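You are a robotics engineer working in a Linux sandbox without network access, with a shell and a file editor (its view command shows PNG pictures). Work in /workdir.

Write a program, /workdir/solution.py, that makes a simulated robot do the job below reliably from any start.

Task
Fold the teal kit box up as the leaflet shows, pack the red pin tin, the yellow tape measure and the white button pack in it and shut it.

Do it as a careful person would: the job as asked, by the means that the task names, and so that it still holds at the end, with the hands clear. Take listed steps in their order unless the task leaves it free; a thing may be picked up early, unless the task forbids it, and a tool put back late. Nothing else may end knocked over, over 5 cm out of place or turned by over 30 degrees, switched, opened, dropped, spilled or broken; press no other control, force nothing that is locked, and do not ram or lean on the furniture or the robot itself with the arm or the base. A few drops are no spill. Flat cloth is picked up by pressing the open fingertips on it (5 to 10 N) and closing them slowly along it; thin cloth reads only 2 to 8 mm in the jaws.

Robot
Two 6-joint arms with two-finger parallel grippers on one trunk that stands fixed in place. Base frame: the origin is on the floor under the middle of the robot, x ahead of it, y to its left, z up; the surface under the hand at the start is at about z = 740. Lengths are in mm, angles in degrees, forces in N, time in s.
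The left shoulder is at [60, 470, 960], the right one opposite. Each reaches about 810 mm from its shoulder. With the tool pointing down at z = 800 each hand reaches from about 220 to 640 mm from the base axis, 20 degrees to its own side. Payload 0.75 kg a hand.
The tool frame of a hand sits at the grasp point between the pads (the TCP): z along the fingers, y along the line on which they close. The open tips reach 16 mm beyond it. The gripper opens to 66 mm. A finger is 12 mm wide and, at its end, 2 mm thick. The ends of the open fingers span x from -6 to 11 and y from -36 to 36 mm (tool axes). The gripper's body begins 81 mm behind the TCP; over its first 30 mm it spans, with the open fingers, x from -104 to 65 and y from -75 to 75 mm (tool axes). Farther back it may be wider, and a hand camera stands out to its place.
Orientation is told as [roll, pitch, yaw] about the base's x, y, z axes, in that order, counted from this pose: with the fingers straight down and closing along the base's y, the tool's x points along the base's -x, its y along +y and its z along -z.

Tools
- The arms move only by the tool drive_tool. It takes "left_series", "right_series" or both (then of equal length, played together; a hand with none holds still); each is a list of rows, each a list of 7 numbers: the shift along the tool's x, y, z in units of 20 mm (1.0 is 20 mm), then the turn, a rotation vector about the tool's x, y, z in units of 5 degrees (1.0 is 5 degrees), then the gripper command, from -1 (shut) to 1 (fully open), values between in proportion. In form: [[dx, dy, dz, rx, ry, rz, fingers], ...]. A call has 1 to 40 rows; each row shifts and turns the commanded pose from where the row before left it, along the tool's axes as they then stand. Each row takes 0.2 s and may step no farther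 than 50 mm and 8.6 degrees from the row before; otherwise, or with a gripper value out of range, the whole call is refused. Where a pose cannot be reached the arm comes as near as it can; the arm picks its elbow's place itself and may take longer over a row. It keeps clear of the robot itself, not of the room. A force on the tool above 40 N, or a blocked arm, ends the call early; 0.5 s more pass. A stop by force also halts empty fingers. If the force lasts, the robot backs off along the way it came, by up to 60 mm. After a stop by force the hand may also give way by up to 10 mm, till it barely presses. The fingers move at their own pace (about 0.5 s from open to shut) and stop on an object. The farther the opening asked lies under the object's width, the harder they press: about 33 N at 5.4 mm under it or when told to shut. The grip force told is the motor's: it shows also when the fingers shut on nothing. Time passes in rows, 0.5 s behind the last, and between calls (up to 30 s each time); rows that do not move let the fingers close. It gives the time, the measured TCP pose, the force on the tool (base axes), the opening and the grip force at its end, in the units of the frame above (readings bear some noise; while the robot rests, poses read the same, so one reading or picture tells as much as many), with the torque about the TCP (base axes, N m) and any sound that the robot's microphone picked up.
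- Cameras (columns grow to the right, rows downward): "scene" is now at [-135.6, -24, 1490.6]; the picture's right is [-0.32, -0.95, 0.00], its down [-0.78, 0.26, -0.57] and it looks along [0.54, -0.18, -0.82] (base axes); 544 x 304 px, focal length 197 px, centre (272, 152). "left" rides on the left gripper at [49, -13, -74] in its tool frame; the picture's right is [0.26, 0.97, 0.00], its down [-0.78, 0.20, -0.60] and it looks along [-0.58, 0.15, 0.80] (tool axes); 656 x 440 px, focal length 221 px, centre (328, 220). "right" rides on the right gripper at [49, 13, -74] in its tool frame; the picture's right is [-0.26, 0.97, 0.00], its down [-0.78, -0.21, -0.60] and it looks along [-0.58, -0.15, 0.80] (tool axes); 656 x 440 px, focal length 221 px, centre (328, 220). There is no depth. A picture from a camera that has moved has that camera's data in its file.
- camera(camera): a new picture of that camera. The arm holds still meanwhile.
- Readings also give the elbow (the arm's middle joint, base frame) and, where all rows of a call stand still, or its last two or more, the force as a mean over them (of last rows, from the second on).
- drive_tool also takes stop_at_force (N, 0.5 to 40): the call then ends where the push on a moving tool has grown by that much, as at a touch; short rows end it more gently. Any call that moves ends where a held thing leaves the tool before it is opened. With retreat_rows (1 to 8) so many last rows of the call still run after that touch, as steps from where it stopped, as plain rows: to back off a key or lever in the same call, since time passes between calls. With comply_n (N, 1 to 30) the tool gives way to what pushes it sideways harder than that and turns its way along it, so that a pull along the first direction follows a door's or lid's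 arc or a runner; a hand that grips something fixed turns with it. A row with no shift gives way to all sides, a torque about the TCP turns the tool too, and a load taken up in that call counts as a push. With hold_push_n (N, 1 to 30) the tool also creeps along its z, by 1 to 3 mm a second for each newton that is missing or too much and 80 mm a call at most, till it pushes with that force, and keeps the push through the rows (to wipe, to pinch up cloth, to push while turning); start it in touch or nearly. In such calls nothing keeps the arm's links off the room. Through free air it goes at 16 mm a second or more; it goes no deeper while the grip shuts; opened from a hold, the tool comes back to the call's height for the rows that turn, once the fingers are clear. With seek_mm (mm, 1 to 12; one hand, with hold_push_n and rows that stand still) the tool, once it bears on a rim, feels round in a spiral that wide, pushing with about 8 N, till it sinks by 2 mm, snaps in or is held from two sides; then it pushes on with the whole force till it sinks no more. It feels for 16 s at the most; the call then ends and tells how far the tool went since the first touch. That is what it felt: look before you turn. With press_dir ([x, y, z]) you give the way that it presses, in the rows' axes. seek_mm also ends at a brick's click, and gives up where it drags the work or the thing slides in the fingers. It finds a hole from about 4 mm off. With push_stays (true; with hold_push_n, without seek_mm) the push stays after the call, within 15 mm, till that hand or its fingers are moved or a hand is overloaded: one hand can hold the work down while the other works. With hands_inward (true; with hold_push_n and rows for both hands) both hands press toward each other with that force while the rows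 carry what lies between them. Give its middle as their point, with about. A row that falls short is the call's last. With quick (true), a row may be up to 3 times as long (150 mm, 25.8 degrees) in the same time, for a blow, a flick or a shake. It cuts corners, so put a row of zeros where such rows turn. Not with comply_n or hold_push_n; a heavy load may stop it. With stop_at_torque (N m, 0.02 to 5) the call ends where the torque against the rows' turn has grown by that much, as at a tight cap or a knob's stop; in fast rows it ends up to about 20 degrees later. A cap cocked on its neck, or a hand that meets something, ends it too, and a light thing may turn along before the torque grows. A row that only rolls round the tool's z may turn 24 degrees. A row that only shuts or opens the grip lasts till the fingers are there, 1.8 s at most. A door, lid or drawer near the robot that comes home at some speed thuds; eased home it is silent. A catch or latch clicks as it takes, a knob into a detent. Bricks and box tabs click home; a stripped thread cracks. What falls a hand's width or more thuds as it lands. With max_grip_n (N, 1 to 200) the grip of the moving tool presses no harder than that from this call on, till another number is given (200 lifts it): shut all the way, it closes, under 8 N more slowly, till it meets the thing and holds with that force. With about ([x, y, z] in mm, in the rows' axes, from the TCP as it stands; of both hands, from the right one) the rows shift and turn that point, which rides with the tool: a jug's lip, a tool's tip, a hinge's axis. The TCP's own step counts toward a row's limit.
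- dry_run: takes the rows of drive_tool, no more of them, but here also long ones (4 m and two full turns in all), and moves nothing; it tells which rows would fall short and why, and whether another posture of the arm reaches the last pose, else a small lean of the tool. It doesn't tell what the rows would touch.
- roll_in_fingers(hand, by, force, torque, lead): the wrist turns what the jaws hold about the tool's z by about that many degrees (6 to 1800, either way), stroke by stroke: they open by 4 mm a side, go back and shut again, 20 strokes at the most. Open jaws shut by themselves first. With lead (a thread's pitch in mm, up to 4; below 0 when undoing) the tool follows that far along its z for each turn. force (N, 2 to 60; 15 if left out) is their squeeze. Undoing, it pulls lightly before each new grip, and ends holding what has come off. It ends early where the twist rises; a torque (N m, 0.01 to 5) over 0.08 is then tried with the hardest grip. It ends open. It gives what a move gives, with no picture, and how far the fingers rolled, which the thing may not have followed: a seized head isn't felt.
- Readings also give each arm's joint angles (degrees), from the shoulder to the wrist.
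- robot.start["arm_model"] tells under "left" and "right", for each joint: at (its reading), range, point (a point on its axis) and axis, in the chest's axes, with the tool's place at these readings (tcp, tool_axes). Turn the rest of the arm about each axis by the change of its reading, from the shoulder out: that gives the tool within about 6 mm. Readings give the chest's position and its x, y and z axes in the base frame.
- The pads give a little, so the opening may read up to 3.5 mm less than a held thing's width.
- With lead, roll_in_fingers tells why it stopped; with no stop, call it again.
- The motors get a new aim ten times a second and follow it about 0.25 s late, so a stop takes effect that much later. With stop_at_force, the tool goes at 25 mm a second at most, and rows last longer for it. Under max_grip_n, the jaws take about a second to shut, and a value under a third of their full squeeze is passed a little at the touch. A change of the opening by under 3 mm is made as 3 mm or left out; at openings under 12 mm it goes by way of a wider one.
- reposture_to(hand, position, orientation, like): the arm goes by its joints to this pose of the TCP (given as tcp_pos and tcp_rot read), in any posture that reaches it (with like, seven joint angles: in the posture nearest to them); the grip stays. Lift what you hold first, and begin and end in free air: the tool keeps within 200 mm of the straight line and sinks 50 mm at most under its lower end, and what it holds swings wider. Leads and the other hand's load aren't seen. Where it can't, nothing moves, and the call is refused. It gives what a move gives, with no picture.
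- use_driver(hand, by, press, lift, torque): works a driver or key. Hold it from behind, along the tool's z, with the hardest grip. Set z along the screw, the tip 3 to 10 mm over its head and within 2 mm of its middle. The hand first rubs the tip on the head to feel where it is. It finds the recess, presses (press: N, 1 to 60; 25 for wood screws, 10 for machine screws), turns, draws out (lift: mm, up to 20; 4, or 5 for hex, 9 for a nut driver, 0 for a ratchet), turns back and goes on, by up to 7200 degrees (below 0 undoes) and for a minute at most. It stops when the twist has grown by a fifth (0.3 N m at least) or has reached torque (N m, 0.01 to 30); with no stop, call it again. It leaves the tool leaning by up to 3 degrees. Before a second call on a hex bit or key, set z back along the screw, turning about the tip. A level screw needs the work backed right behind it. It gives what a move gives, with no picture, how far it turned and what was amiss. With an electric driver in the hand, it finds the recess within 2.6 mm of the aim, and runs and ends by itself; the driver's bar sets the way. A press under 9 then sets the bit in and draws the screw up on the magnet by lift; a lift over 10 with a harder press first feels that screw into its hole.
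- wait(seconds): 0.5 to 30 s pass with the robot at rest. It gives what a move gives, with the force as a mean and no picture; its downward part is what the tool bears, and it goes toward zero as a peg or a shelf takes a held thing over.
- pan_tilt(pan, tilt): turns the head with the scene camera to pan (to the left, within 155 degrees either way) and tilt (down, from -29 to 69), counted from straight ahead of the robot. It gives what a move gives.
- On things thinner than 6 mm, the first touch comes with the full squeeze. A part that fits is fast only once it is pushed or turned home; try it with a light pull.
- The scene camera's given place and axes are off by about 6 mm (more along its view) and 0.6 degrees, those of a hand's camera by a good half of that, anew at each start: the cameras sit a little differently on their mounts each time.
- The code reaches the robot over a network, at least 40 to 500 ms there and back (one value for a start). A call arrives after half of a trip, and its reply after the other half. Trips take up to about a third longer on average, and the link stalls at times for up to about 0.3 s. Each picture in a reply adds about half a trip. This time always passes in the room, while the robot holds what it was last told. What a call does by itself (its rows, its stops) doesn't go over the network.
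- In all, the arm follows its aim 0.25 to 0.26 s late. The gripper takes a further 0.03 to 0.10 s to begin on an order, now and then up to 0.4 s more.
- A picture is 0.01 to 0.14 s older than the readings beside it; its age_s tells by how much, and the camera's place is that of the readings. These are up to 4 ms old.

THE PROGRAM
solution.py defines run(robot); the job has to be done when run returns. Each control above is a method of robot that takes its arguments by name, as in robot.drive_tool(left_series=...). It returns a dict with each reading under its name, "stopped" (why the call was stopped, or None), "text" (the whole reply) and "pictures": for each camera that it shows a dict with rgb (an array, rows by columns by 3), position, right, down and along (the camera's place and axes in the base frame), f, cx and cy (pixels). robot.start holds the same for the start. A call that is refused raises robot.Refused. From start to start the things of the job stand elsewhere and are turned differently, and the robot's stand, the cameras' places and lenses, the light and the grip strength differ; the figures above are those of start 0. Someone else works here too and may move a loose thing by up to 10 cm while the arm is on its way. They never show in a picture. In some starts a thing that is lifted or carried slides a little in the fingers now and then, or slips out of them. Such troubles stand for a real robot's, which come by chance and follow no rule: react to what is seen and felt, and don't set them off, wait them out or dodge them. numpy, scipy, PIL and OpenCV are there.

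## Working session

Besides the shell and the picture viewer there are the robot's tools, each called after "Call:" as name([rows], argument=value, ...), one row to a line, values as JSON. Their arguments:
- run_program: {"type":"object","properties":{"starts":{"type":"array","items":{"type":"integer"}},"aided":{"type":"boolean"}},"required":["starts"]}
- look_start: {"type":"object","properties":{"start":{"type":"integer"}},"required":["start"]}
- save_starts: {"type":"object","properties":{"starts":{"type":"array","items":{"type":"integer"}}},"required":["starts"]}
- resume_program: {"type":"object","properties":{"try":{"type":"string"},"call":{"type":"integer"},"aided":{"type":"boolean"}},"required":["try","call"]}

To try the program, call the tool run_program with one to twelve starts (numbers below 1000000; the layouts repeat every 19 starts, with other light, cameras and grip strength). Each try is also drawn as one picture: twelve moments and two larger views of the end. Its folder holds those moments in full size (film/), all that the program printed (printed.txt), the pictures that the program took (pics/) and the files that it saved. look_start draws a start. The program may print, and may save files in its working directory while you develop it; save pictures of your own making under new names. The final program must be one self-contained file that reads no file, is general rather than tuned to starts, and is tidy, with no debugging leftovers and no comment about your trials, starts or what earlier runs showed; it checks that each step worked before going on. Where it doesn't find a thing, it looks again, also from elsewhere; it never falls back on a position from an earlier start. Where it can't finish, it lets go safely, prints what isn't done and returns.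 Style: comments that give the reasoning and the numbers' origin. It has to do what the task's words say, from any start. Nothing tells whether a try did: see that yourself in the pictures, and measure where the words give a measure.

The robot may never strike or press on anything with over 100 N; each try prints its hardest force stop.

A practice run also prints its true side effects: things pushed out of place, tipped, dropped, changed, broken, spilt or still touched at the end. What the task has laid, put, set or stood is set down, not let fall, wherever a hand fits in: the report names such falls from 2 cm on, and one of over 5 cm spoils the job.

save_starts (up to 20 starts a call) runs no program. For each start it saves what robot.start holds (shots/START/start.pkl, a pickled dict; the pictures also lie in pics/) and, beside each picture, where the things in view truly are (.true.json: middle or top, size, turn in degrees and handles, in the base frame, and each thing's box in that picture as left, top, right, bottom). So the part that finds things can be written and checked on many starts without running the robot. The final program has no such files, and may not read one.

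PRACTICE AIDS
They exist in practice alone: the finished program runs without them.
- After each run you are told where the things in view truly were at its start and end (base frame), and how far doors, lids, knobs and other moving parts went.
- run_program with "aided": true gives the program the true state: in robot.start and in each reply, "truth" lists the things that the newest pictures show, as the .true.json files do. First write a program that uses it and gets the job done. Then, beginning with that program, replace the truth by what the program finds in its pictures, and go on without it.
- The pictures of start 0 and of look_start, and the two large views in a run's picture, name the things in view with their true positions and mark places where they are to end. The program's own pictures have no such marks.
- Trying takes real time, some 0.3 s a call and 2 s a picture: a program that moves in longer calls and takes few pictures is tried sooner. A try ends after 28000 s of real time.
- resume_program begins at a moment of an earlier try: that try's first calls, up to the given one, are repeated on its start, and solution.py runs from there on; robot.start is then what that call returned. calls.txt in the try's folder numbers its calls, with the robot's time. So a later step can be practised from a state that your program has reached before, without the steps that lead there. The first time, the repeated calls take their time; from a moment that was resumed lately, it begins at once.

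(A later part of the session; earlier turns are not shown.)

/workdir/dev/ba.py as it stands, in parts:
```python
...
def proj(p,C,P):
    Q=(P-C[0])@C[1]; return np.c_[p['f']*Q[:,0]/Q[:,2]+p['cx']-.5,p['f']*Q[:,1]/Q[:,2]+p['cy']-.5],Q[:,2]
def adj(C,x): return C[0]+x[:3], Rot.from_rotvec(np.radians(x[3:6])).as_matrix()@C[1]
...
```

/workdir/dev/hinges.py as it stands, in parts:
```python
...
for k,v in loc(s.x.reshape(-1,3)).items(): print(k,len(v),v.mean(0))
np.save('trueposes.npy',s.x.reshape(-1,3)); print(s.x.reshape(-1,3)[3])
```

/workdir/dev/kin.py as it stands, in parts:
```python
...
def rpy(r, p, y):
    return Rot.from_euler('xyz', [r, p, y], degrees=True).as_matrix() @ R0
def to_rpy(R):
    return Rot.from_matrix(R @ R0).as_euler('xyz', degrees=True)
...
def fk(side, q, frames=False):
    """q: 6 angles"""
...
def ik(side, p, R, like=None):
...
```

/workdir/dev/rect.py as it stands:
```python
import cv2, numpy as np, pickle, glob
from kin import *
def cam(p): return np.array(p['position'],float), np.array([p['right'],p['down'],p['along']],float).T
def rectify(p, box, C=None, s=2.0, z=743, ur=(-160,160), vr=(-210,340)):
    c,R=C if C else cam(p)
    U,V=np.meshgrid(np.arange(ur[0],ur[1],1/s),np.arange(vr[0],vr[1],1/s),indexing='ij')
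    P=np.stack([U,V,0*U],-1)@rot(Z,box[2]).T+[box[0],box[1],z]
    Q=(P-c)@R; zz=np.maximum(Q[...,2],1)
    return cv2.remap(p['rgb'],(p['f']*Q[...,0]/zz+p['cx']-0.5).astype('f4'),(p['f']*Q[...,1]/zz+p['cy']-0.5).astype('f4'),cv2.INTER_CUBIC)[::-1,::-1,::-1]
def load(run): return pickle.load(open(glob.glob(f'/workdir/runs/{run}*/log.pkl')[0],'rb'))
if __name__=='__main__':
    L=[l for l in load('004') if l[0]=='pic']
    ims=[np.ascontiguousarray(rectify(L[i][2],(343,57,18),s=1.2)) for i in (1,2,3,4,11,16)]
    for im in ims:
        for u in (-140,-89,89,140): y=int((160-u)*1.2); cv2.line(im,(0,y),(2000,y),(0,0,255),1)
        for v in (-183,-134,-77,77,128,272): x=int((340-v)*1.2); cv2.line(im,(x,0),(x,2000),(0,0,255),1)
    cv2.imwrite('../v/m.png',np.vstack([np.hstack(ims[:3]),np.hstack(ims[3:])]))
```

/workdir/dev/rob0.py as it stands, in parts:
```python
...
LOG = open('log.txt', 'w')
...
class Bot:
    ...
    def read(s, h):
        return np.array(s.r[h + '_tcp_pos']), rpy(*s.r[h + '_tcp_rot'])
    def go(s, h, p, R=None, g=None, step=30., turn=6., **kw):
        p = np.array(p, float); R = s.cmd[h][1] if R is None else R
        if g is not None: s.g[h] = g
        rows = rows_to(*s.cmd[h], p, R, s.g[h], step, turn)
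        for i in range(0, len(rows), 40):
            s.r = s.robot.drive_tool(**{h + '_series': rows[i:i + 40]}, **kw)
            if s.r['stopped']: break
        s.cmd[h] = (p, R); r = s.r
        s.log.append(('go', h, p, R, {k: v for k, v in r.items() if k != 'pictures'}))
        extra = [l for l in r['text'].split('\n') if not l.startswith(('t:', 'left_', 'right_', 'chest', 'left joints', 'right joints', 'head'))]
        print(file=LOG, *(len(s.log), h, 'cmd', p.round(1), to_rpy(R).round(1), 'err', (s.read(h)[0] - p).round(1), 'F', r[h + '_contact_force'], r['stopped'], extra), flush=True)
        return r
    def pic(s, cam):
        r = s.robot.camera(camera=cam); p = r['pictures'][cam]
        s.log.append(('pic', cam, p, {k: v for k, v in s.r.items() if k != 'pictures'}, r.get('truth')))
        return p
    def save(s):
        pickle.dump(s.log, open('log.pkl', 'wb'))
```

View /workdir/v/m.png

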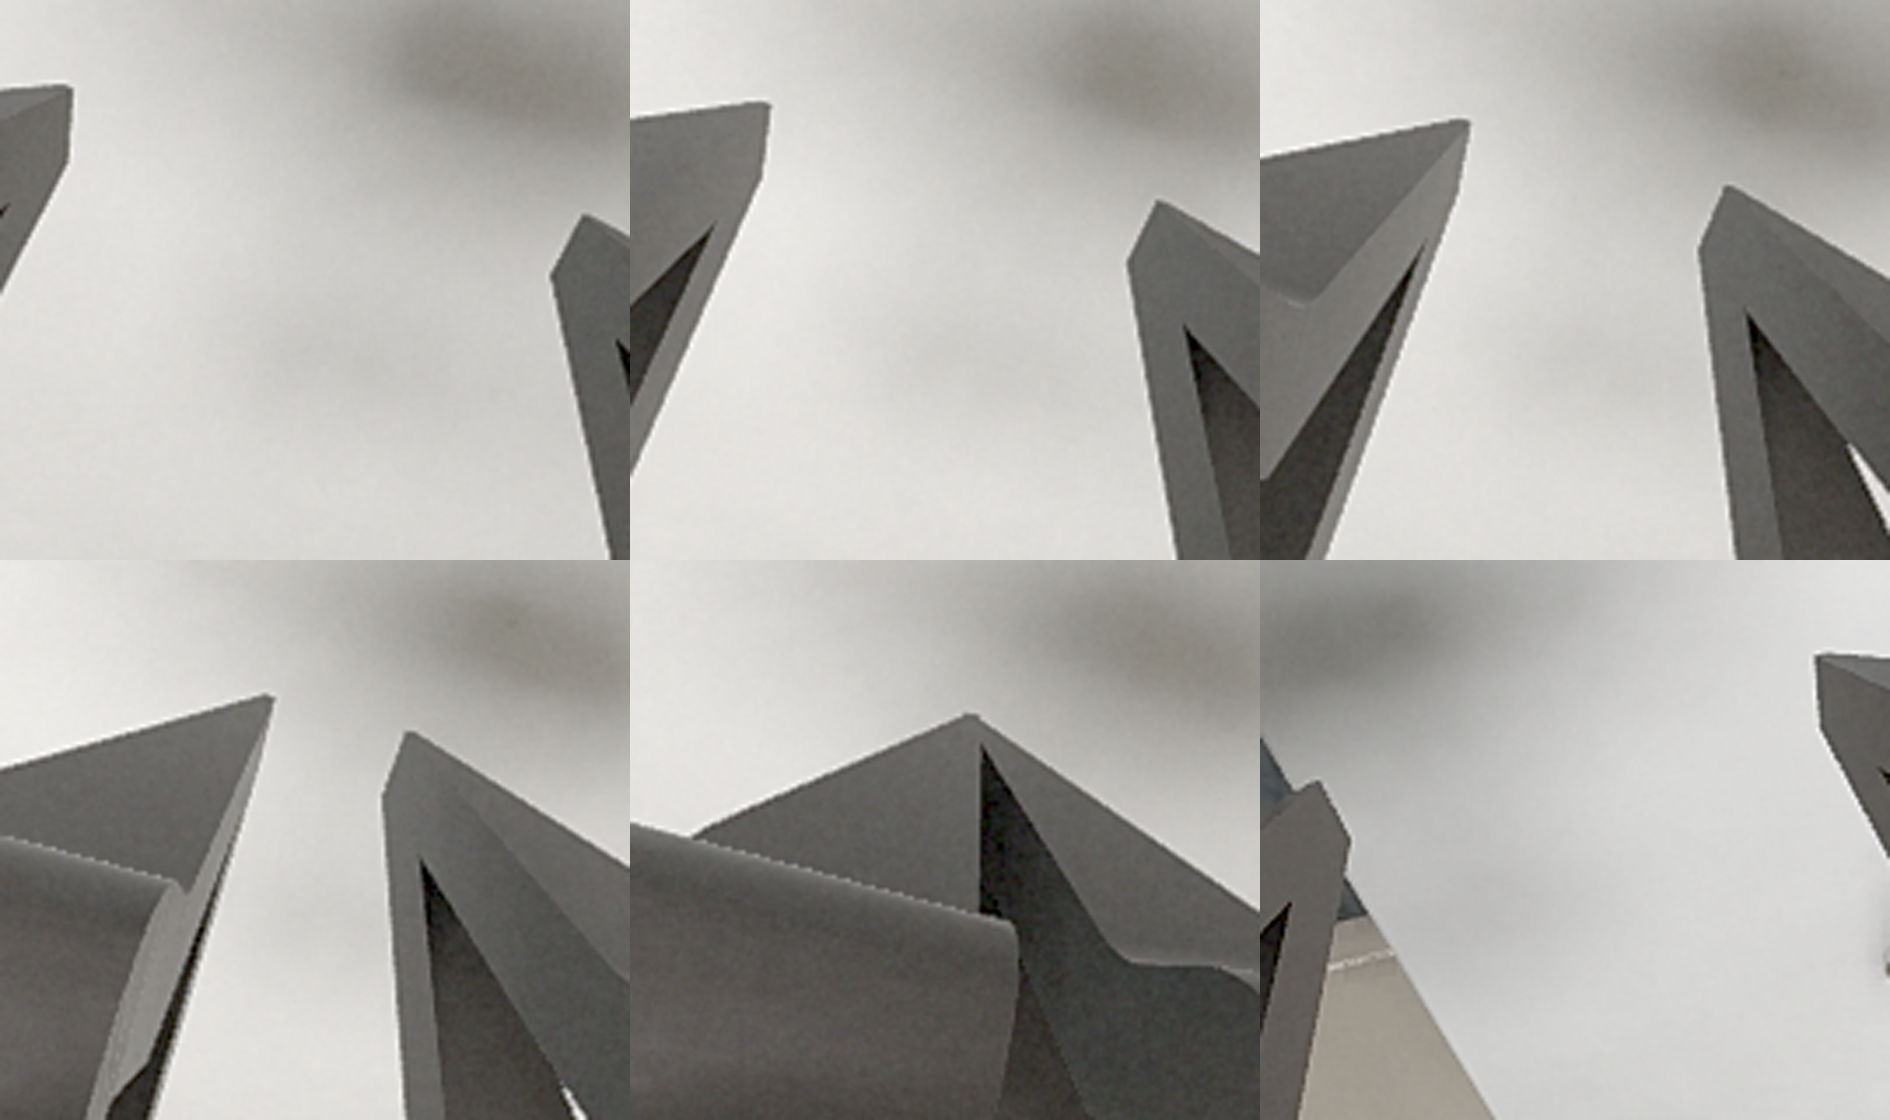

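View /workdir/v/m1.png

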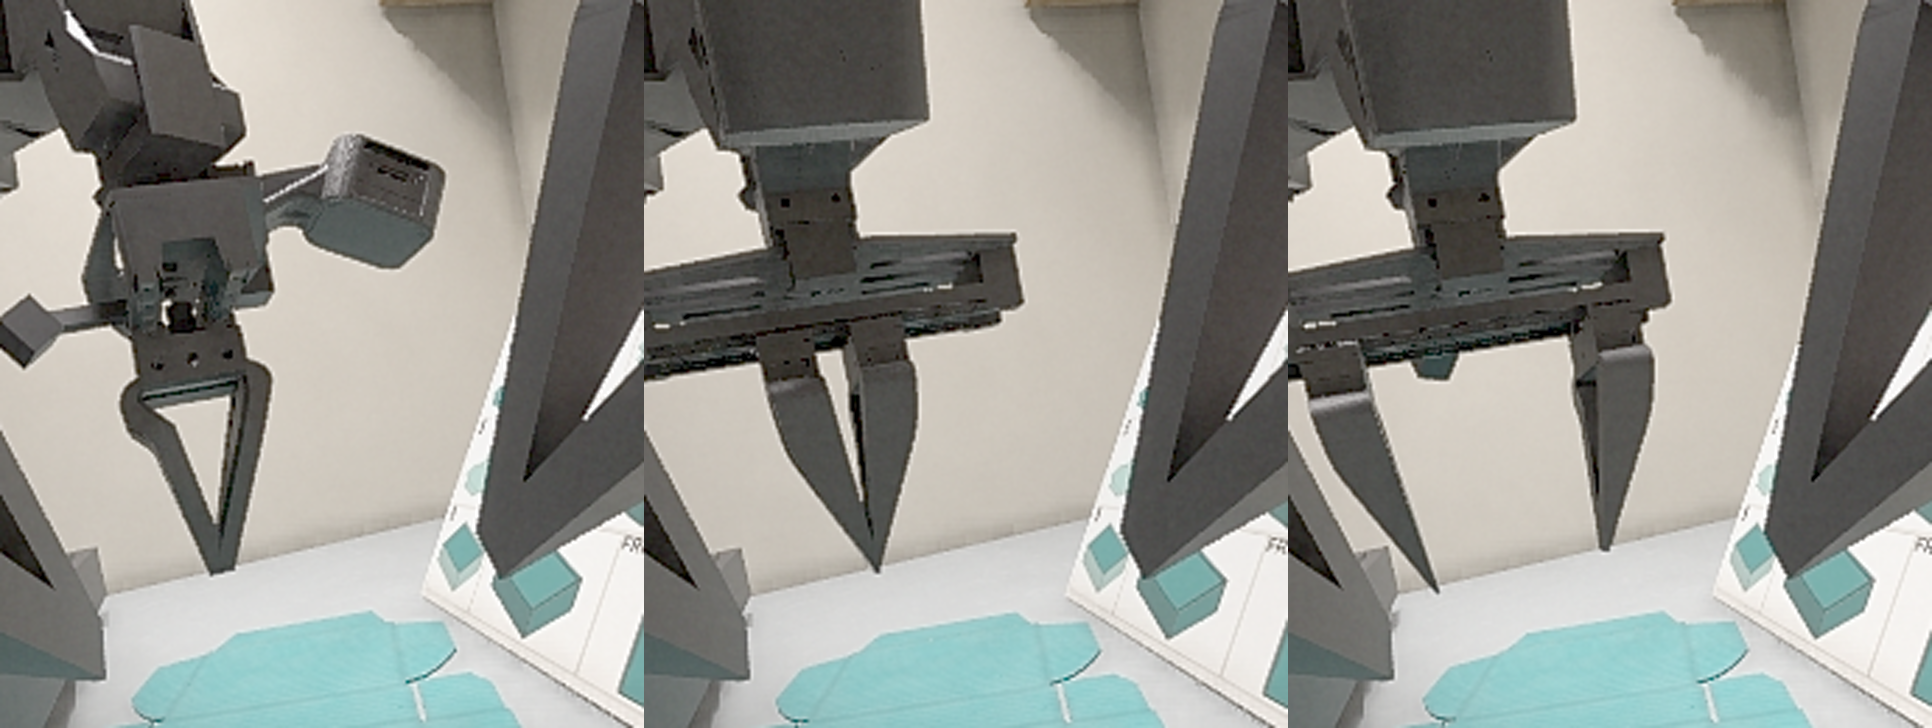

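```bash
cd /workdir/dev; cat > fing.py <<'EOF'
from ba import *
np.set_printoptions(suppress=True,precision=2,linewidth=200)
def mount(h):
    s=1 if h=='left' else -1
    al=np.array([-.575,.1525*s,.8038]); al/=np.linalg.norm(al); r=np.array([.2564*s,.9666,0]); r-=al*(r@al); r/=np.linalg.norm(r)
    return np.array([49.,-13.*s,-73.8]),np.array([r,np.cross(al,r),al]).T
G0=np.array([6,0,16,-6,0,16,-19,3.5,1,16,18,11.])
def edges(g,op):
    E=[]
    for s in (1,-1):
        m=np.array([1,s,1]); o=np.array([0,s*op/2,0])
        A,B=g[0:3]*m+o,g[3:6]*m+o; B2=np.array([g[6],g[7],-35])*m+o; A1=np.array([g[0],g[8],g[9]])*m+o; A2=np.array([g[10],g[11],-10])*m+o
        c=np.array([0,s*(op/2+3),0]); E+=[(A,B,c),(B,B2,c),(A1,A2,c)]
    return E
T=[np.linspace(.2,.8,6),np.linspace(.04,.9,16),np.linspace(.06,.9,14)]*2
def P3(g,op):
    E=edges(g,op); return np.vstack([a+(b-a)*t[:,None] for (a,b,c),t in zip(E,T)]),np.vstack([np.tile((b-a)/np.linalg.norm(b-a),(len(t),1)) for (a,b,c),t in zip(E,T)]),np.vstack([np.tile(c,(len(t),1)) for (a,b,c),t in zip(E,T)])
def srch(p,C,g,op,w):
    V=np.log(p['rgb'].astype('f4').max(2)+40); P,D,c=P3(g,op); x=proj(p,C,P)[0]; e=proj(p,C,P+D)[0]-x; e/=np.linalg.norm(e,axis=1)[:,None]
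    n=np.c_[e[:,1],-e[:,0]]; n*=np.sign(((x-proj(p,C,c)[0])*n).sum(1))[:,None]
    k=np.arange(-w-3,w+3.1,.5); G=x[:,None]+n[:,None]*k[None,:,None]; pr=map_coordinates(V,[G[...,1],G[...,0]],order=1)
    g_=pr[:,4:]-pr[:,:-4]; kk=k[2:-2]; g2=g_*(pr[:,4:]>np.log(120)); j=np.clip(g2[:,3:-3].argmax(1)+3,3,g_.shape[1]-4); r=np.arange(len(j))
    pe=np.exp(pr); gl=pe[:,4:]-pe[:,:-4]
    W=np.stack([np.maximum(gl[r,j+o]-0.4*gl[r,j],0) for o in range(-3,4)],1)+1e-9
    return g2[r,j]>.3, x+n*(kk[j]+.5*(W*np.arange(-3,4)).sum(1)/W.sum(1))[:,None], n
D=[];keys=[]
for i in range(19):
    d=pickle.load(open(f'../shots/{i}/start.pkl','rb'))
    for h in ('left','right'): D.append((d['pictures'][h],h,66.,len(keys))); keys.append((i,h))
for l in [l for l in load('005') if l[0]=='pic'][:6]: D.append((l[2],l[1],l[3][l[1]+'_opening'],keys.index((6,l[1]))))
g=G0.copy(); xs=np.zeros((len(keys),6)); sig=np.r_[[2]*3,[.25]*3]
for w in (20,14,10,6,4,3,2):
    obs=[srch(p,adj(mount(h),xs[k]),g,op,w) for p,h,op,k in D]
    def res(i,g,x):
        p,h,op,k=D[i]; good,y,n=obs[i]; return ((proj(p,adj(mount(h),x),P3(g,op)[0][good])[0]-y[good])*n[good]).sum(1)
    if w>=14:
        for k in range(len(keys)): xs[k]=least_squares(lambda x:np.r_[res(k,g,x),x/sig],xs[k],loss='soft_l1').x
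    else:
        from scipy.sparse import lil_matrix
        f=lambda v:np.concatenate([res(i,v[:12],v[12+6*D[i][3]:][:6]) for i in range(len(D))]+[(v[12:].reshape(-1,6)/sig).ravel()*.5,(v[:12]-G0)/10])
        v=np.r_[g,xs.ravel()]; sp=lil_matrix((len(f(v)),len(v))); r=0
        for i in range(len(D)): m=obs[i][0].sum(); sp[r:r+m,:12]=1; sp[r:r+m,12+6*D[i][3]:18+6*D[i][3]]=1; r+=m
        for j in range(len(v)): sp[r+j,(j+12)%len(v)]=1
        s=least_squares(f,v,jac_sparsity=sp,loss='soft_l1',f_scale=.5,max_nfev=25,x_scale='jac',tr_options=dict(atol=1e-10,btol=1e-10)); g=s.x[:12]; xs=s.x[12:].reshape(-1,6); print(w,g,np.median(abs(s.fun)))
print(xs[0::2].mean(0),xs[1::2].mean(0),xs.std(0)); print([np.median(abs(res(i,g,xs[D[i][3]]))).round(2).item() for i in range(len(D))]); print(xs[6],xs[7])
EOF
time python3 fing.py
```

```text
10 [  6.37   0.32  18.27  -1.37   0.43  14.72 -18.79   5.09   3.13  22.72  13.31  18.72] 0.11295608473395802
6 [  8.08   0.15  17.4   -0.19  -0.02  17.28 -19.03   5.13  -0.75  22.65  14.78  12.76] 0.08764722631740196
4 [  9.59   0.13  16.61  -0.4    0.02  16.53 -18.95   5.08   2.79  14.86  14.57  13.84] 0.09300823038614917
3 [  9.07   0.12  16.68  -0.44   0.02  16.55 -19.     5.1    2.27  17.05  14.56  13.79] 0.08910877683872154
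2 [  9.     0.1   16.59  -0.42   0.01  16.49 -18.98   5.09   2.26  17.23  14.57  13.72] 0.09197806699432583
[-0.05  0.33  1.15 -0.08 -0.   -0.12] [-0.01 -1.11 -1.75 -0.07  0.11 -0.45] [2.78 3.02 3.83 0.25 0.33 1.07]
[0.06, 0.05, 0.1, 0.06, 0.09, 0.1, 0.11, 0.24, 0.1, 0.08, 0.11, 0.06, 0.1, 0.1, 0.06, 0.06, 0.12, 0.1, 0.08, 0.08, 0.09, 0.12, 0.1, 0.12, 0.07, 0.11, 0.05, 0.06, 0.1, 0.07, 0.08, 0.08, 0.1, 0.06, 0.09, 0.23, 0.05, 0.06, 0.09, 0.12, 0.08, 0.11, 0.1, 0.09]
[ 1.81 -0.17 -0.35  0.02 -0.16 -0.11] [-4.27 -6.81 -8.11 -0.32  1.06 -3.38]
real	0m16.072s
user	0m15.982s
sys	0m0.101s
```

```bash
cd /workdir/dev; cat > trk.py <<'EOF'
from rect import *
np.set_printoptions(suppress=True,precision=2,linewidth=200,floatmode='fixed',sign=' ')
for run in ('004','005'):
  for h in ('left','right'):
    last=None
    for l in load(run):
        if l[0]!='go' or l[1]!=h: continue
        q=np.delete(l[4][h+'_joint angles'],2); qc=ik(h,l[2],l[3],q); qm=ik(h,np.array(l[4][h+'_tcp_pos']),rpy(*l[4][h+'_tcp_rot']),q)
        d=np.zeros(6) if last is None else qc-last; last=qc
        p,R,fr=fk(h,q,True); J=np.array([np.r_[np.cross(a,(p-o)/1000),a] for o,a in fr])
        tau=J@np.r_[l[4][h+'_contact_force'],l[4][h+'_wrist_torque']]
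        if run=='005' and abs(d).max()==0 and h=='right': continue
        print(h[0],''.join('0' if abs(v)<.5 else '+' if v>0 else '-' for v in d),qm-qc,tau)
EOF
python3 trk.py
```

```text
l 000000 [ 0.51  0.45 -0.46  0.05  0.10  0.49] [ 0.16  0.13 -1.80  0.20 -1.22  0.06]
l ++-+++ [-0.28 -0.63  1.20 -0.18 -0.66 -0.40] [-0.25  0.52  2.00 -0.34  1.16 -0.07]
l ++--++ [ 0.00 -0.42  0.60  0.02 -0.01 -0.31] [ 0.31  0.90  2.59  0.07  2.06 -0.04]
l --++-- [ 0.25  0.48 -0.06  0.28 -0.18 -0.08] [-0.13  0.24 -1.90  0.15 -1.29  0.04]
l ++-+++ [-0.30 -0.87  0.66 -0.00  0.03 -0.41] [ 0.09 -0.17  1.61 -0.32  1.20 -0.12]
l --+--- [ 0.04  0.61 -0.17  0.85 -0.19 -0.20] [ 0.39  0.06 -0.83  0.36 -0.65  0.05]
l ++---+ [-0.38 -0.75  0.98  0.35  0.03 -0.73] [-0.06  0.12  1.99 -0.13  1.45 -0.03]
l +-+-+- [-0.55  0.59 -0.31  0.18  0.09 -0.06] [ 0.05  0.15 -1.81  0.01 -1.34  0.06]
l ++-+++ [-0.13 -0.45  0.78 -0.39 -0.12 -0.05] [-0.04  0.71  2.24 -0.09  1.49 -0.10]
l --++-- [ 0.72  0.07  0.10 -0.00 -0.17  0.72] [ 0.18  0.03 -1.61  0.16 -1.17  0.07]
l 0--0++ [-0.15 -0.02  0.89  0.49 -0.22 -1.06] [ 0.27  0.75  0.45  0.15 -0.20 -0.07]
l ++-0++ [-0.18 -0.63  0.61 -0.08 -0.03 -0.46] [-0.22  0.99  2.64 -0.09  1.74 -0.05]
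l 000000 [-0.19 -0.18 -0.09  0.08  0.32 -0.40] [ 0.32 -0.18  0.81  0.09  0.82 -0.02]
l 00000- [-0.21 -0.14  0.08 -0.06  0.14  0.49] [-0.12 -0.02  1.06  0.03  0.88  0.07]
l 000000 [-0.18 -0.05 -0.05  0.03  0.24  0.42] [ 0.35  0.24  1.00  0.11  0.68  0.06]
l 00000+ [-0.17 -0.11  0.04  0.14  0.25 -0.99] [-0.22  0.52  1.71 -0.15  1.16 -0.08]
r 000000 [-0.08  0.94 -1.06 -0.32  0.18 -0.31] [ 0.02 -0.25 -2.02 -0.07 -1.09 -0.04]
r ++-+-+ [-0.38 -1.13  1.48 -1.00 -0.11 -0.13] [-0.16  0.68  2.61 -0.31  1.47 -0.05]
r ++-+++ [-0.15 -0.33  1.28 -0.93 -0.37 -0.15] [ 0.16  0.96  2.77 -0.25  1.86 -0.09]
r -0++-- [ 0.19  0.24 -0.83 -1.15  0.11  0.44] [ 0.02 -1.34 -0.90  0.20  0.01  0.09]
r -+--+- [ 0.09  0.06  0.76 -0.41 -0.25  0.01] [ 0.41  1.72  3.22  0.05  2.48  0.05]
r +-+--- [-0.30  1.47 -0.35 -0.65  0.26  0.41] [ 0.01 -0.82 -3.06  0.04 -2.41  0.08]
r ++-+-+ [-0.23 -0.34  1.38 -1.12 -0.14 -0.30] [-0.03  1.74  3.53 -0.06  2.59 -0.10]
r --++-- [ 0.38  0.11  0.09 -0.87 -0.40  0.21] [-0.77  0.35 -1.55  0.29 -1.07  0.01]
l 000000 [ 0.49 -0.20  0.34  1.83 -0.29 -0.75] [ 0.13 -0.88 -1.21  0.11 -0.27  0.05]
l 000000 [ 0.45 -0.21  0.43  1.83 -0.37 -0.89] [ 0.25 -0.71 -0.96  0.19 -0.20  0.05]
l 000000 [ 0.42 -0.17  0.38  1.81 -0.26 -0.90] [ 0.07 -0.63 -0.94  0.05 -0.22  0.02]
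l 000000 [ 0.12 -0.13  0.44  2.34 -0.27 -1.57] [ 0.34 -0.36 -0.66  0.18 -0.20  0.02]
l 000000 [ 0.13 -0.12  0.48  2.34 -0.32 -1.55] [ 0.21 -0.52 -0.75  0.17 -0.18  0.06]
l 000000 [ 0.11 -0.06  0.51  2.32 -0.32 -1.56] [ 0.28 -0.24  0.30  0.25  0.30  0.07]
l 000000 [ 0.11 -0.05  0.52  2.32 -0.34 -1.56] [ 0.22 -0.25  0.19  0.22  0.26  0.09]
l 000000 [ 0.11 -0.07  0.58  2.27 -0.68 -1.54] [-0.02 -0.33 -0.48  0.00 -0.20 -0.01]
l 000000 [ 0.11 -0.07  0.60  2.27 -0.71 -1.54] [-0.04 -0.33 -0.21  0.08 -0.01  0.06]
l 000000 [ 0.07 -0.02  0.65  2.35 -0.59 -1.63] [ 0.05 -0.35 -0.45  0.09 -0.18  0.03]
l 000000 [ 0.07 -0.04  0.67  2.35 -0.59 -1.63] [ 0.00 -0.12 -0.54  0.02 -0.36 -0.00]
l ++-0++ [-0.25 -1.01  1.30 -0.04 -0.64 -0.54] [-0.85  0.68  2.55 -0.32  1.84 -0.07]
l 00000- [-0.22 -0.54  0.45 -0.14 -0.53  0.62] [-0.20 -0.19 -0.14 -0.02  0.03  0.11]
l 000000 [-0.21 -0.44  0.29 -0.23 -0.30  0.45] [-0.38  0.01  0.27 -0.08  0.28  0.00]
r ++-+-- [-0.01 -0.49  0.50 -0.12 -0.66  0.53] [ 0.48 -0.13  1.59 -0.43  0.48  0.01]
```

```bash
cd /workdir/dev; cat >> rob0.py <<'EOF'
    def note(s, tag, h):
        r = s.r; p, R = s.cmd[h]
        s.log.append(('go', h, p, R, {k: v for k, v in r.items() if k != 'pictures'}))
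        extra = [l for l in r['text'].split('\n') if not l.startswith(('t:', 'left_', 'right_', 'chest', 'left joints', 'right joints', 'head'))]
        print(len(s.log), h, tag, r['t'], 'err', (s.read(h)[0] - p).round(1), 'F', r[h + '_contact_force'], r['stopped'], extra, file=LOG, flush=True)
    def rep(s, h, p, R):
        s.r = s.robot.reposture_to(hand=h, position=[float(v) for v in p], orientation=[float(v) for v in to_rpy(R)])
        s.cmd[h] = (np.array(p, float), R); s.note('rep', h)
    def wait(s, h, t):
        s.r = s.robot.wait(seconds=t); s.note('wait', h)
EOF
cat > t4.py <<'EOF'
def run(robot):
    b = Bot(robot); h = 'left'
    try:
        b.wait(h, 1); b.go(h, *b.cmd[h]); b.wait(h, 1)
        b.rep('right', [300, -330, 1000], rpy(0, 0, 0))
        P = np.array([330., 80, 830]); R = rpy(0, 0, -30)
        b.rep(h, P, R); b.wait(h, 1); b.wait(h, 2); b.wait(h, 4); b.pic(h)
        for d in (X, Y, Z):
            for k in (30, 0, -30, 0):
                b.go(h, P + k * d, step=10)
        for k in range(1, 6): b.go(h, P + 2 * k * Y)
        for k in range(4, -2, -1): b.go(h, P + 2 * k * Y)
        b.rep(h, P, R); b.rep(h, P + [2, 0, 0], R)
        b.go(h, [330, 80, 775], g=-.5); b.pic(h)
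        for z in range(770, 725, -4):
            b.go(h, [330, 80, z]); b.pic(h) if z % 8 == 2 else 0
        b.go(h, [330, 80, 790]); b.pic(h)
        b.go(h, [330, 80, 730], step=4, stop_at_force=5); print(b.r['text'], file=LOG)
        b.go(h, *b.cmd[h]); b.go(h, b.cmd[h][0] + [0, 0, 30]); b.wait(h, 1)
        b.rep(h, [330, 80, 790], R); b.go(h, [330, 80, 765])
        b.go(h, *b.cmd[h], hold_push_n=10, push_stays=True); print(b.r['text'], file=LOG); b.wait(h, 2); b.pic(h)
        b.go(h, b.cmd[h][0] + [0, 0, 30]); b.wait(h, 1)
        b.go(h, [330, -400, 800]); print(b.r['text'], file=LOG)
    finally:
        b.save()
EOF
cat kin.py rob0.py t4.py > ../solution.py
```

```text
(no output)
```

Call:
run_program(starts=[3])

```text
start 3: the program ran to its end; ended at 74 s after 68 calls; force stops 1, the hardest at 40 N; side effects: none; picture: runs/006_start3/film.png
truly, at the start (base frame, mm): teal kit box middle [343.0, 57.0, 741.0], turned 18.0 degrees; red pin tin middle [393.0, -222.0, 759.0], turned -77.0 degrees; teal kit box inside top [342.0, 59.0, 743.0], turned 18.0 degrees; yellow tape measure middle [481.0, -206.0, 758.0], turned -100.0 degrees; white button pack middle [570.0, -191.0, 759.0], turned -84.0 degrees; teal kit box back wall middle [311.0, 154.0, 741.0], turned to -0.0 degrees (shut 90.0, open 0.0); teal kit box right side middle [452.0, 92.0, 741.0], turned to 0.0 degrees (shut 90.0, open 0.0); teal kit box right back ear middle [421.0, 189.0, 741.0], turned to 0.0 degrees (shut 90.0, open 0.0); teal kit box left side middle [233.0, 22.0, 741.0], turned to 0.0 degrees (shut 90.0, open 0.0); teal kit box left back ear middle [203.0, 119.0, 741.0], turned to 0.0 degrees (shut 90.0, open 0.0); notions board middle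 [481.0, -206.0, 744.0], turned -80.0 degrees; teal kit box front wall middle [374.0, -40.0, 741.0], turned to -0.0 degrees (shut 90.0, open 0.0); teal kit box lid middle [282.0, 247.0, 741.0], turned to 0.0 degrees (shut 90.0, open 0.0); teal kit box wall top middle [382.0, -68.0, 741.0], turned to -0.0 degrees (shut 90.0, open 0.0); teal kit box right lid wing middle [380.0, 281.0, 741.0], turned to 0.0 degrees (shut 90.0, open 0.0); teal kit box right front ear middle [483.0, -6.0, 741.0], turned to -0.0 degrees (shut 90.0, open 0.0)
truly, at the end (base frame, mm): teal kit box middle [345.0, 53.0, 742.0], turned 18.0 degrees; red pin tin middle [393.0, -222.0, 759.0], turned -77.0 degrees; teal kit box inside top [344.0, 55.0, 743.0], turned 18.0 degrees; yellow tape measure middle [481.0, -206.0, 758.0], turned -100.0 degrees; white button pack middle [570.0, -191.0, 759.0], turned -84.0 degrees; teal kit box front wall middle [376.0, -44.0, 742.0], turned to 0.0 degrees (shut 90.0, open 0.0); teal kit box wall top middle [384.0, -72.0, 742.0], turned to -0.0 degrees (shut 90.0, open 0.0); teal kit box left front ear middle [267.0, -79.0, 742.0], turned to 0.0 degrees (shut 90.0, open 0.0); teal kit box inner wall middle [393.0, -99.0, 742.0], turned to -0.0 degrees (shut 90.0, open 0.0); teal kit box left side middle [235.0, 19.0, 742.0], turned to 0.0 degrees (shut 90.0, open 0.0); teal kit box right front ear middle [485.0, -10.0, 742.0], turned to 0.0 degrees (shut 90.0, open 0.0); teal kit box right side middle [454.0, 88.0, 742.0], turned to 0.0 degrees (shut 90.0, open 0.0); notions board middle [481.0, -206.0, 744.0], turned -80.0 degrees; teal kit box back wall middle [314.0, 151.0, 742.0], turned to 0.0 degrees (shut 90.0, open 0.0); teal kit box left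 back ear middle [205.0, 116.0, 742.0], turned to 0.0 degrees (shut 90.0, open 0.0); teal kit box right back ear middle [423.0, 185.0, 742.0], turned to 0.0 degrees (shut 90.0, open 0.0)
truly, parts that move: teal kit box back wall turns from 90 (shut) to 0 (open) degrees: -0 at the start, -0 to 0.1 on the way, 0 at the end; teal kit box right side turns from 90 (shut) to 0 (open) degrees: 0 at the start, 0 to 0 on the way, 0 at the end; teal kit box right back ear turns from 90 (shut) to 0 (open) degrees: 0 at the start, 0 to 0 on the way, 0 at the end; teal kit box left side turns from 90 (shut) to 0 (open) degrees: 0 at the start, 0 to 0 on the way, 0 at the end; teal kit box left back ear turns from 90 (shut) to 0 (open) degrees: 0 at the start, 0 to 0 on the way, 0 at the end; teal kit box front wall turns from 90 (shut) to 0 (open) degrees: -0 at the start, -0 to -0 on the way, 0 at the end; teal kit box lid turns from 90 (shut) to 0 (open) degrees: 0 at the start, -0.1 to 0 on the way, -0 at the end; teal kit box wall top turns from 90 (shut) to 0 (open) degrees: -0 at the start, -0 to -0 on the way, -0 at the end
```

```bash
cd /workdir/runs/006*; grep -v '^\(left_\|right_\|chest\|t:\|left joints\)' log.txt | sed 's/ None \[\]//; s/  */ /g; s/left //' | cut -c1-300; cat calls.txt | tr '\n' ';' | cut -c1-400
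```

```text
1 wait 1.6 err [0.4 0.4 0. ] F [0.5, -0.9, -0.1]
2 cmd [ 338.2 103.1 1023.1] [ 0.9 0.7 -0.2] err [0.4 0.4 0.1] F [0.4, -1.0, 0.1]
3 wait 4.1 err [0.4 0.4 0.1] F [0.2, -0.6, 0.2]
4 right rep 5.5 err [ 1.2 -1.1 -4.4] F [6.2, 1.7, 2.0]
5 rep 7.0 err [ 1.6 3.6 -3.4] F [0.9, 0.0, 2.4]
6 wait 8.7 err [ 1. 3.6 -4.5] F [0.6, 0.2, 1.6]
7 wait 11.3 err [ 0.7 3.8 -5. ] F [-0.2, 0.5, 1.7]
8 wait 16.0 err [ 0. 4.1 -5.7] F [0.1, 0.1, 1.7]
10 cmd [360. 80. 830.] [ 0. 0. -30.] err [-6. 4.1 -6.6] F [-4.6, 5.8, 1.3]
11 cmd [330. 80. 830.] [ 0. 0. -30.] err [ -0.1 6.2 -17.2] F [5.4, -7.4, -3.4]
12 cmd [300. 80. 830.] [ 0. 0. -30.] err [ -0.4 5.6 -14.3] F [4.0, -6.2, -2.3]
13 cmd [330. 80. 830.] [ 0. 0. -30.] err [-6.1 3.7 -8.1] F [-4.9, 5.1, 1.0]
14 cmd [330. 110. 830.] [ 0. 0. -30.] err [ -6.1 2.5 -14.7] F [4.2, -6.1, -2.7]
15 cmd [330. 80. 830.] [ 0. 0. -30.] err [-1.1 6.9 -7.1] F [-3.3, 6.2, 1.0]
16 cmd [330. 50. 830.] [ 0. 0. -30.] err [-1.4 6.9 -8. ] F [-4.0, 5.5, 0.7]
17 cmd [330. 80. 830.] [ 0. 0. -30.] err [ -5.7 1.6 -16.3] F [4.7, -6.5, -3.0]
18 cmd [330. 80. 860.] [ 0. 0. -30.] err [ -7.7 5.1 -19.2] F [-0.8, -0.7, -3.7]
19 cmd [330. 80. 830.] [ 0. 0. -30.] err [-4. 0.1 -4.3] F [0.8, -0.8, 2.2]
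20 cmd [330. 80. 800.] [ 0. 0. -30.] err [-3.4 -0.4 -3.4] F [0.5, -1.8, 2.3]
21 cmd [330. 80. 830.] [ 0. 0. -30.] err [ -7.4 6.2 -19.6] F [-0.7, -0.8, -4.4]
22 cmd [330. 82. 830.] [ 0. 0. -30.] err [ -7.1 3.8 -16.7] F [3.3, -5.0, -2.3]
23 cmd [330. 84. 830.] [ 0. 0. -30.] err [ -6.4 2.5 -15.8] F [4.3, -8.2, -2.9]
24 cmd [330. 86. 830.] [ 0. 0. -30.] err [ -6.6 2. -15.5] F [3.7, -7.4, -3.4]
25 cmd [330. 88. 830.] [ 0. 0. -30.] err [ -5.5 2.1 -15.8] F [4.4, -6.9, -3.0]
26 cmd [330. 90. 830.] [ 0. 0. -30.] err [ -5.2 2.3 -15.5] F [3.7, -6.6, -1.8]
27 cmd [330. 88. 830.] [ 0. 0. -30.] err [ -5.2 4.4 -15.4] F [3.5, -3.8, -2.0]
28 cmd [330. 86. 830.] [ 0. 0. -30.] err [ -5. 6.5 -14.8] F [-2.3, 2.0, -3.2]
29 cmd [330. 84. 830.] [ 0. 0. -30.] err [ -4. 6.5 -12.9] F [-1.8, 2.9, -2.2]
30 cmd [330. 82. 830.] [ 0. 0. -30.] err [ -2.7 6.9 -11.2] F [-2.9, 4.0, 0.7]
31 cmd [330. 80. 830.] [ 0. 0. -30.] err [-1.9 7.6 -9.4] F [-2.6, 4.2, 0.0]
32 cmd [330. 78. 830.] [ 0. 0. -30.] err [-0.6 7.4 -7.8] F [-3.2, 6.9, 1.4]
33 rep 41.5 err [-0.6 5.3 -7.8] F [-1.2, 2.8, 0.3]
34 rep 42.4 err [-2.7 5.3 -7.8] F [-3.0, 4.2, 0.0]
35 cmd [330. 80. 775.] [ 0. 0. -30.] err [ 0.4 2.1 -1.7] F [0.3, -0.8, 2.3]
37 cmd [330. 80. 770.] [ 0. 0. -30.] err [ 0.3 2. -3.5] F [-0.1, 0.1, 2.6]
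39 cmd [330. 80. 766.] [ 0. 0. -30.] err [ 0.2 2.2 -3.8] F [0.1, 0.3, 1.2]
40 cmd [330. 80. 762.] [ 0. 0. -30.] err [-0.1 2.9 -3.6] F [-1.9, 3.1, 4.3]
42 cmd [330. 80. 758.] [ 0. 0. -30.] err [-0.1 2.7 0.3] F [-1.3, 0.9, 10.4]
43 cmd [330. 80. 754.] [ 0. 0. -30.] err [0.1 2.3 4.3] F [-1.0, 2.7, 18.7]
45 cmd [330. 80. 750.] [ 0. 0. -30.] err [0.7 0.9 8.5] F [-2.9, 4.3, 20.8]
46 cmd [330. 80. 746.] [ 0. 0. -30.] err [ 0.8 0.6 12.5] F [-5.1, 8.4, 26.3]
48 cmd [330. 80. 742.] [ 0. 0. -30.] err [ 1.6 -0.5 16.5] F [-7.8, 12.1, 30.3]
49 cmd [330. 80. 738.] [ 0. 0. -30.] err [ 2.3 -1.7 20.3] F [-8.1, 10.9, 33.2]
51 cmd [330. 80. 734.] [ 0. 0. -30.] err [ 2.4 -2.4 24.4] F [1.9, -3.2, 0.3] stopped in row 1 (left hand): the force on the tool passed its limit at 40 N (the readings are from after the stop); the commanded pose is now the measured one ['stops so far: 1, the hardest at 40 N', 'stopped in row 1 (lef
52 cmd [330. 80. 730.] [ 0. 0. -30.] err [ 3.1 -3.1 28.6] F [0.3, 0.6, 1.2] None ['stops so far: 1, the hardest at 40 N']
54 cmd [330. 80. 726.] [ 0. 0. -30.] err [ 3.2 -3.3 32.6] F [-5.3, 5.6, 7.1] None ['stops so far: 1, the hardest at 40 N']
55 cmd [330. 80. 790.] [ 0. 0. -30.] err [-0.4 2.6 14.8] F [-0.4, 0.2, -4.1] None ['stops so far: 1, the hardest at 40 N']
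57 cmd [330. 80. 730.] [ 0. 0. -30.] err [ 4.5 -4.6 31.2] F [-1.0, 0.3, 2.2] None ['stops so far: 1, the hardest at 40 N']
stops so far: 1, the hardest at 40 N
58 cmd [330. 80. 730.] [ 0. 0. -30.] err [ 4.4 -4.5 31. ] F [0.5, 0.5, 1.9] None ['stops so far: 1, the hardest at 40 N']
59 cmd [330. 80. 760.] [ 0. 0. -30.] err [ 0.9 0.4 14.1] F [1.4, -2.1, -4.1] None ['stops so far: 1, the hardest at 40 N']
60 wait 63.9 err [ 0.9 0.3 14.8] F [2.2, -2.8, -3.8] None ['stops so far: 1, the hardest at 40 N']
61 rep 64.8 err [ -1.9 4.8 -15.2] F [3.6, -6.5, -4.3] None ['stops so far: 1, the hardest at 40 N']
62 cmd [330. 80. 765.] [ 0. 0. -30.] err [-0.4 2.7 -1.8] F [0.4, -0.1, 1.5] None ['stops so far: 1, the hardest at 40 N']
63 cmd [330. 80. 765.] [ 0. 0. -30.] err [-0.7 2.8 -6.4] F [-0.2, -1.2, 2.7] None ['stops so far: 1, the hardest at 40 N']
stops so far: 1, the hardest at 40 N
64 wait 69.1 err [-0.6 2.5 -6.6] F [-1.4, 3.5, 11.4] None ['stops so far: 1, the hardest at 40 N']
66 cmd [330. 80. 795.] [ 0. 0. -30.] err [ -4.2 8.1 -29.2] F [-0.4, 0.0, -2.9] None ['stops so far: 1, the hardest at 40 N']
67 wait 71.8 err [ -4.3 7.9 -27.7] F [1.0, 0.1, -3.7] None ['stops so far: 1, the hardest at 40 N']
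68 cmd [ 330. -400. 800.] [ 0. 0. -30.] err [ -1.1 337.3 -22.7] F [-6.0, 10.8, 1.5] None ['left hand out of reach, approached as far as the arm can: row 6 (row 6: joint 2 at its end (1 is at the shoulder); short by 23.0 mm and 0.0 degrees)', 'stops so far: 1, the hardest at 40 N']
hand out of reach, approached as far as the arm can: row 6 (row 6: joint 2 at its end (1 is at the shoulder); short by 23.0 mm and 0.0 degrees)
stops so far: 1, the hardest at 40 N
1 1.6 s wait;2 2.5 s drive_tool;3 4.1 s wait;4 5.5 s reposture_to;5 7.0 s reposture_to;6 8.7 s wait;7 11.3 s wait;8 16.0 s wait;9 16.1 s camera;10 17.4 s drive_tool;11 18.7 s drive_tool;12 19.9 s drive_tool;13 21.2 s drive_tool;14 22.4 s drive_tool;15 23.7 s drive_tool;16 25.0 s drive_tool;17 26.2 s drive_tool;18 27.5 s drive_tool;19 28.7 s drive_tool;20 30.0 s drive_tool;21 31.2 s drive_tool;22 3
```

```bash
cd /workdir/dev; cat > env.py <<'EOF'
from rect import *
from mont import *
import sys
TP=np.load('trueposes.npy')
ims=[]
for i in range(19):
    d=pickle.load(open(f'../shots/{i}/start.pkl','rb')); p=d['pictures']['scene']
    im=np.ascontiguousarray(rectify(p,(0,0,0),s=.4,z=740,ur=(50,750),vr=(-400,560)))
    for x in range(100,800,100): cv2.line(im,(0,int((750-x)*.4)),(999,int((750-x)*.4)),(0,0,255) if x==300 else (90,90,200),1)
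    for y in range(-400,600,200): cv2.line(im,(int((560-y)*.4),0),(int((560-y)*.4),999),(0,0,255) if y==0 else (90,90,200),1)
    cv2.putText(im,str(i),(4,20),0,.7,(0,255,255),2); ims.append(im)
ims.append(ims[0]*0)
cv2.imwrite('../v/m.png',np.vstack([np.hstack(ims[r*5:r*5+5]) for r in range(4)]))
EOF
python3 env.py
```

```text
(no output)
```

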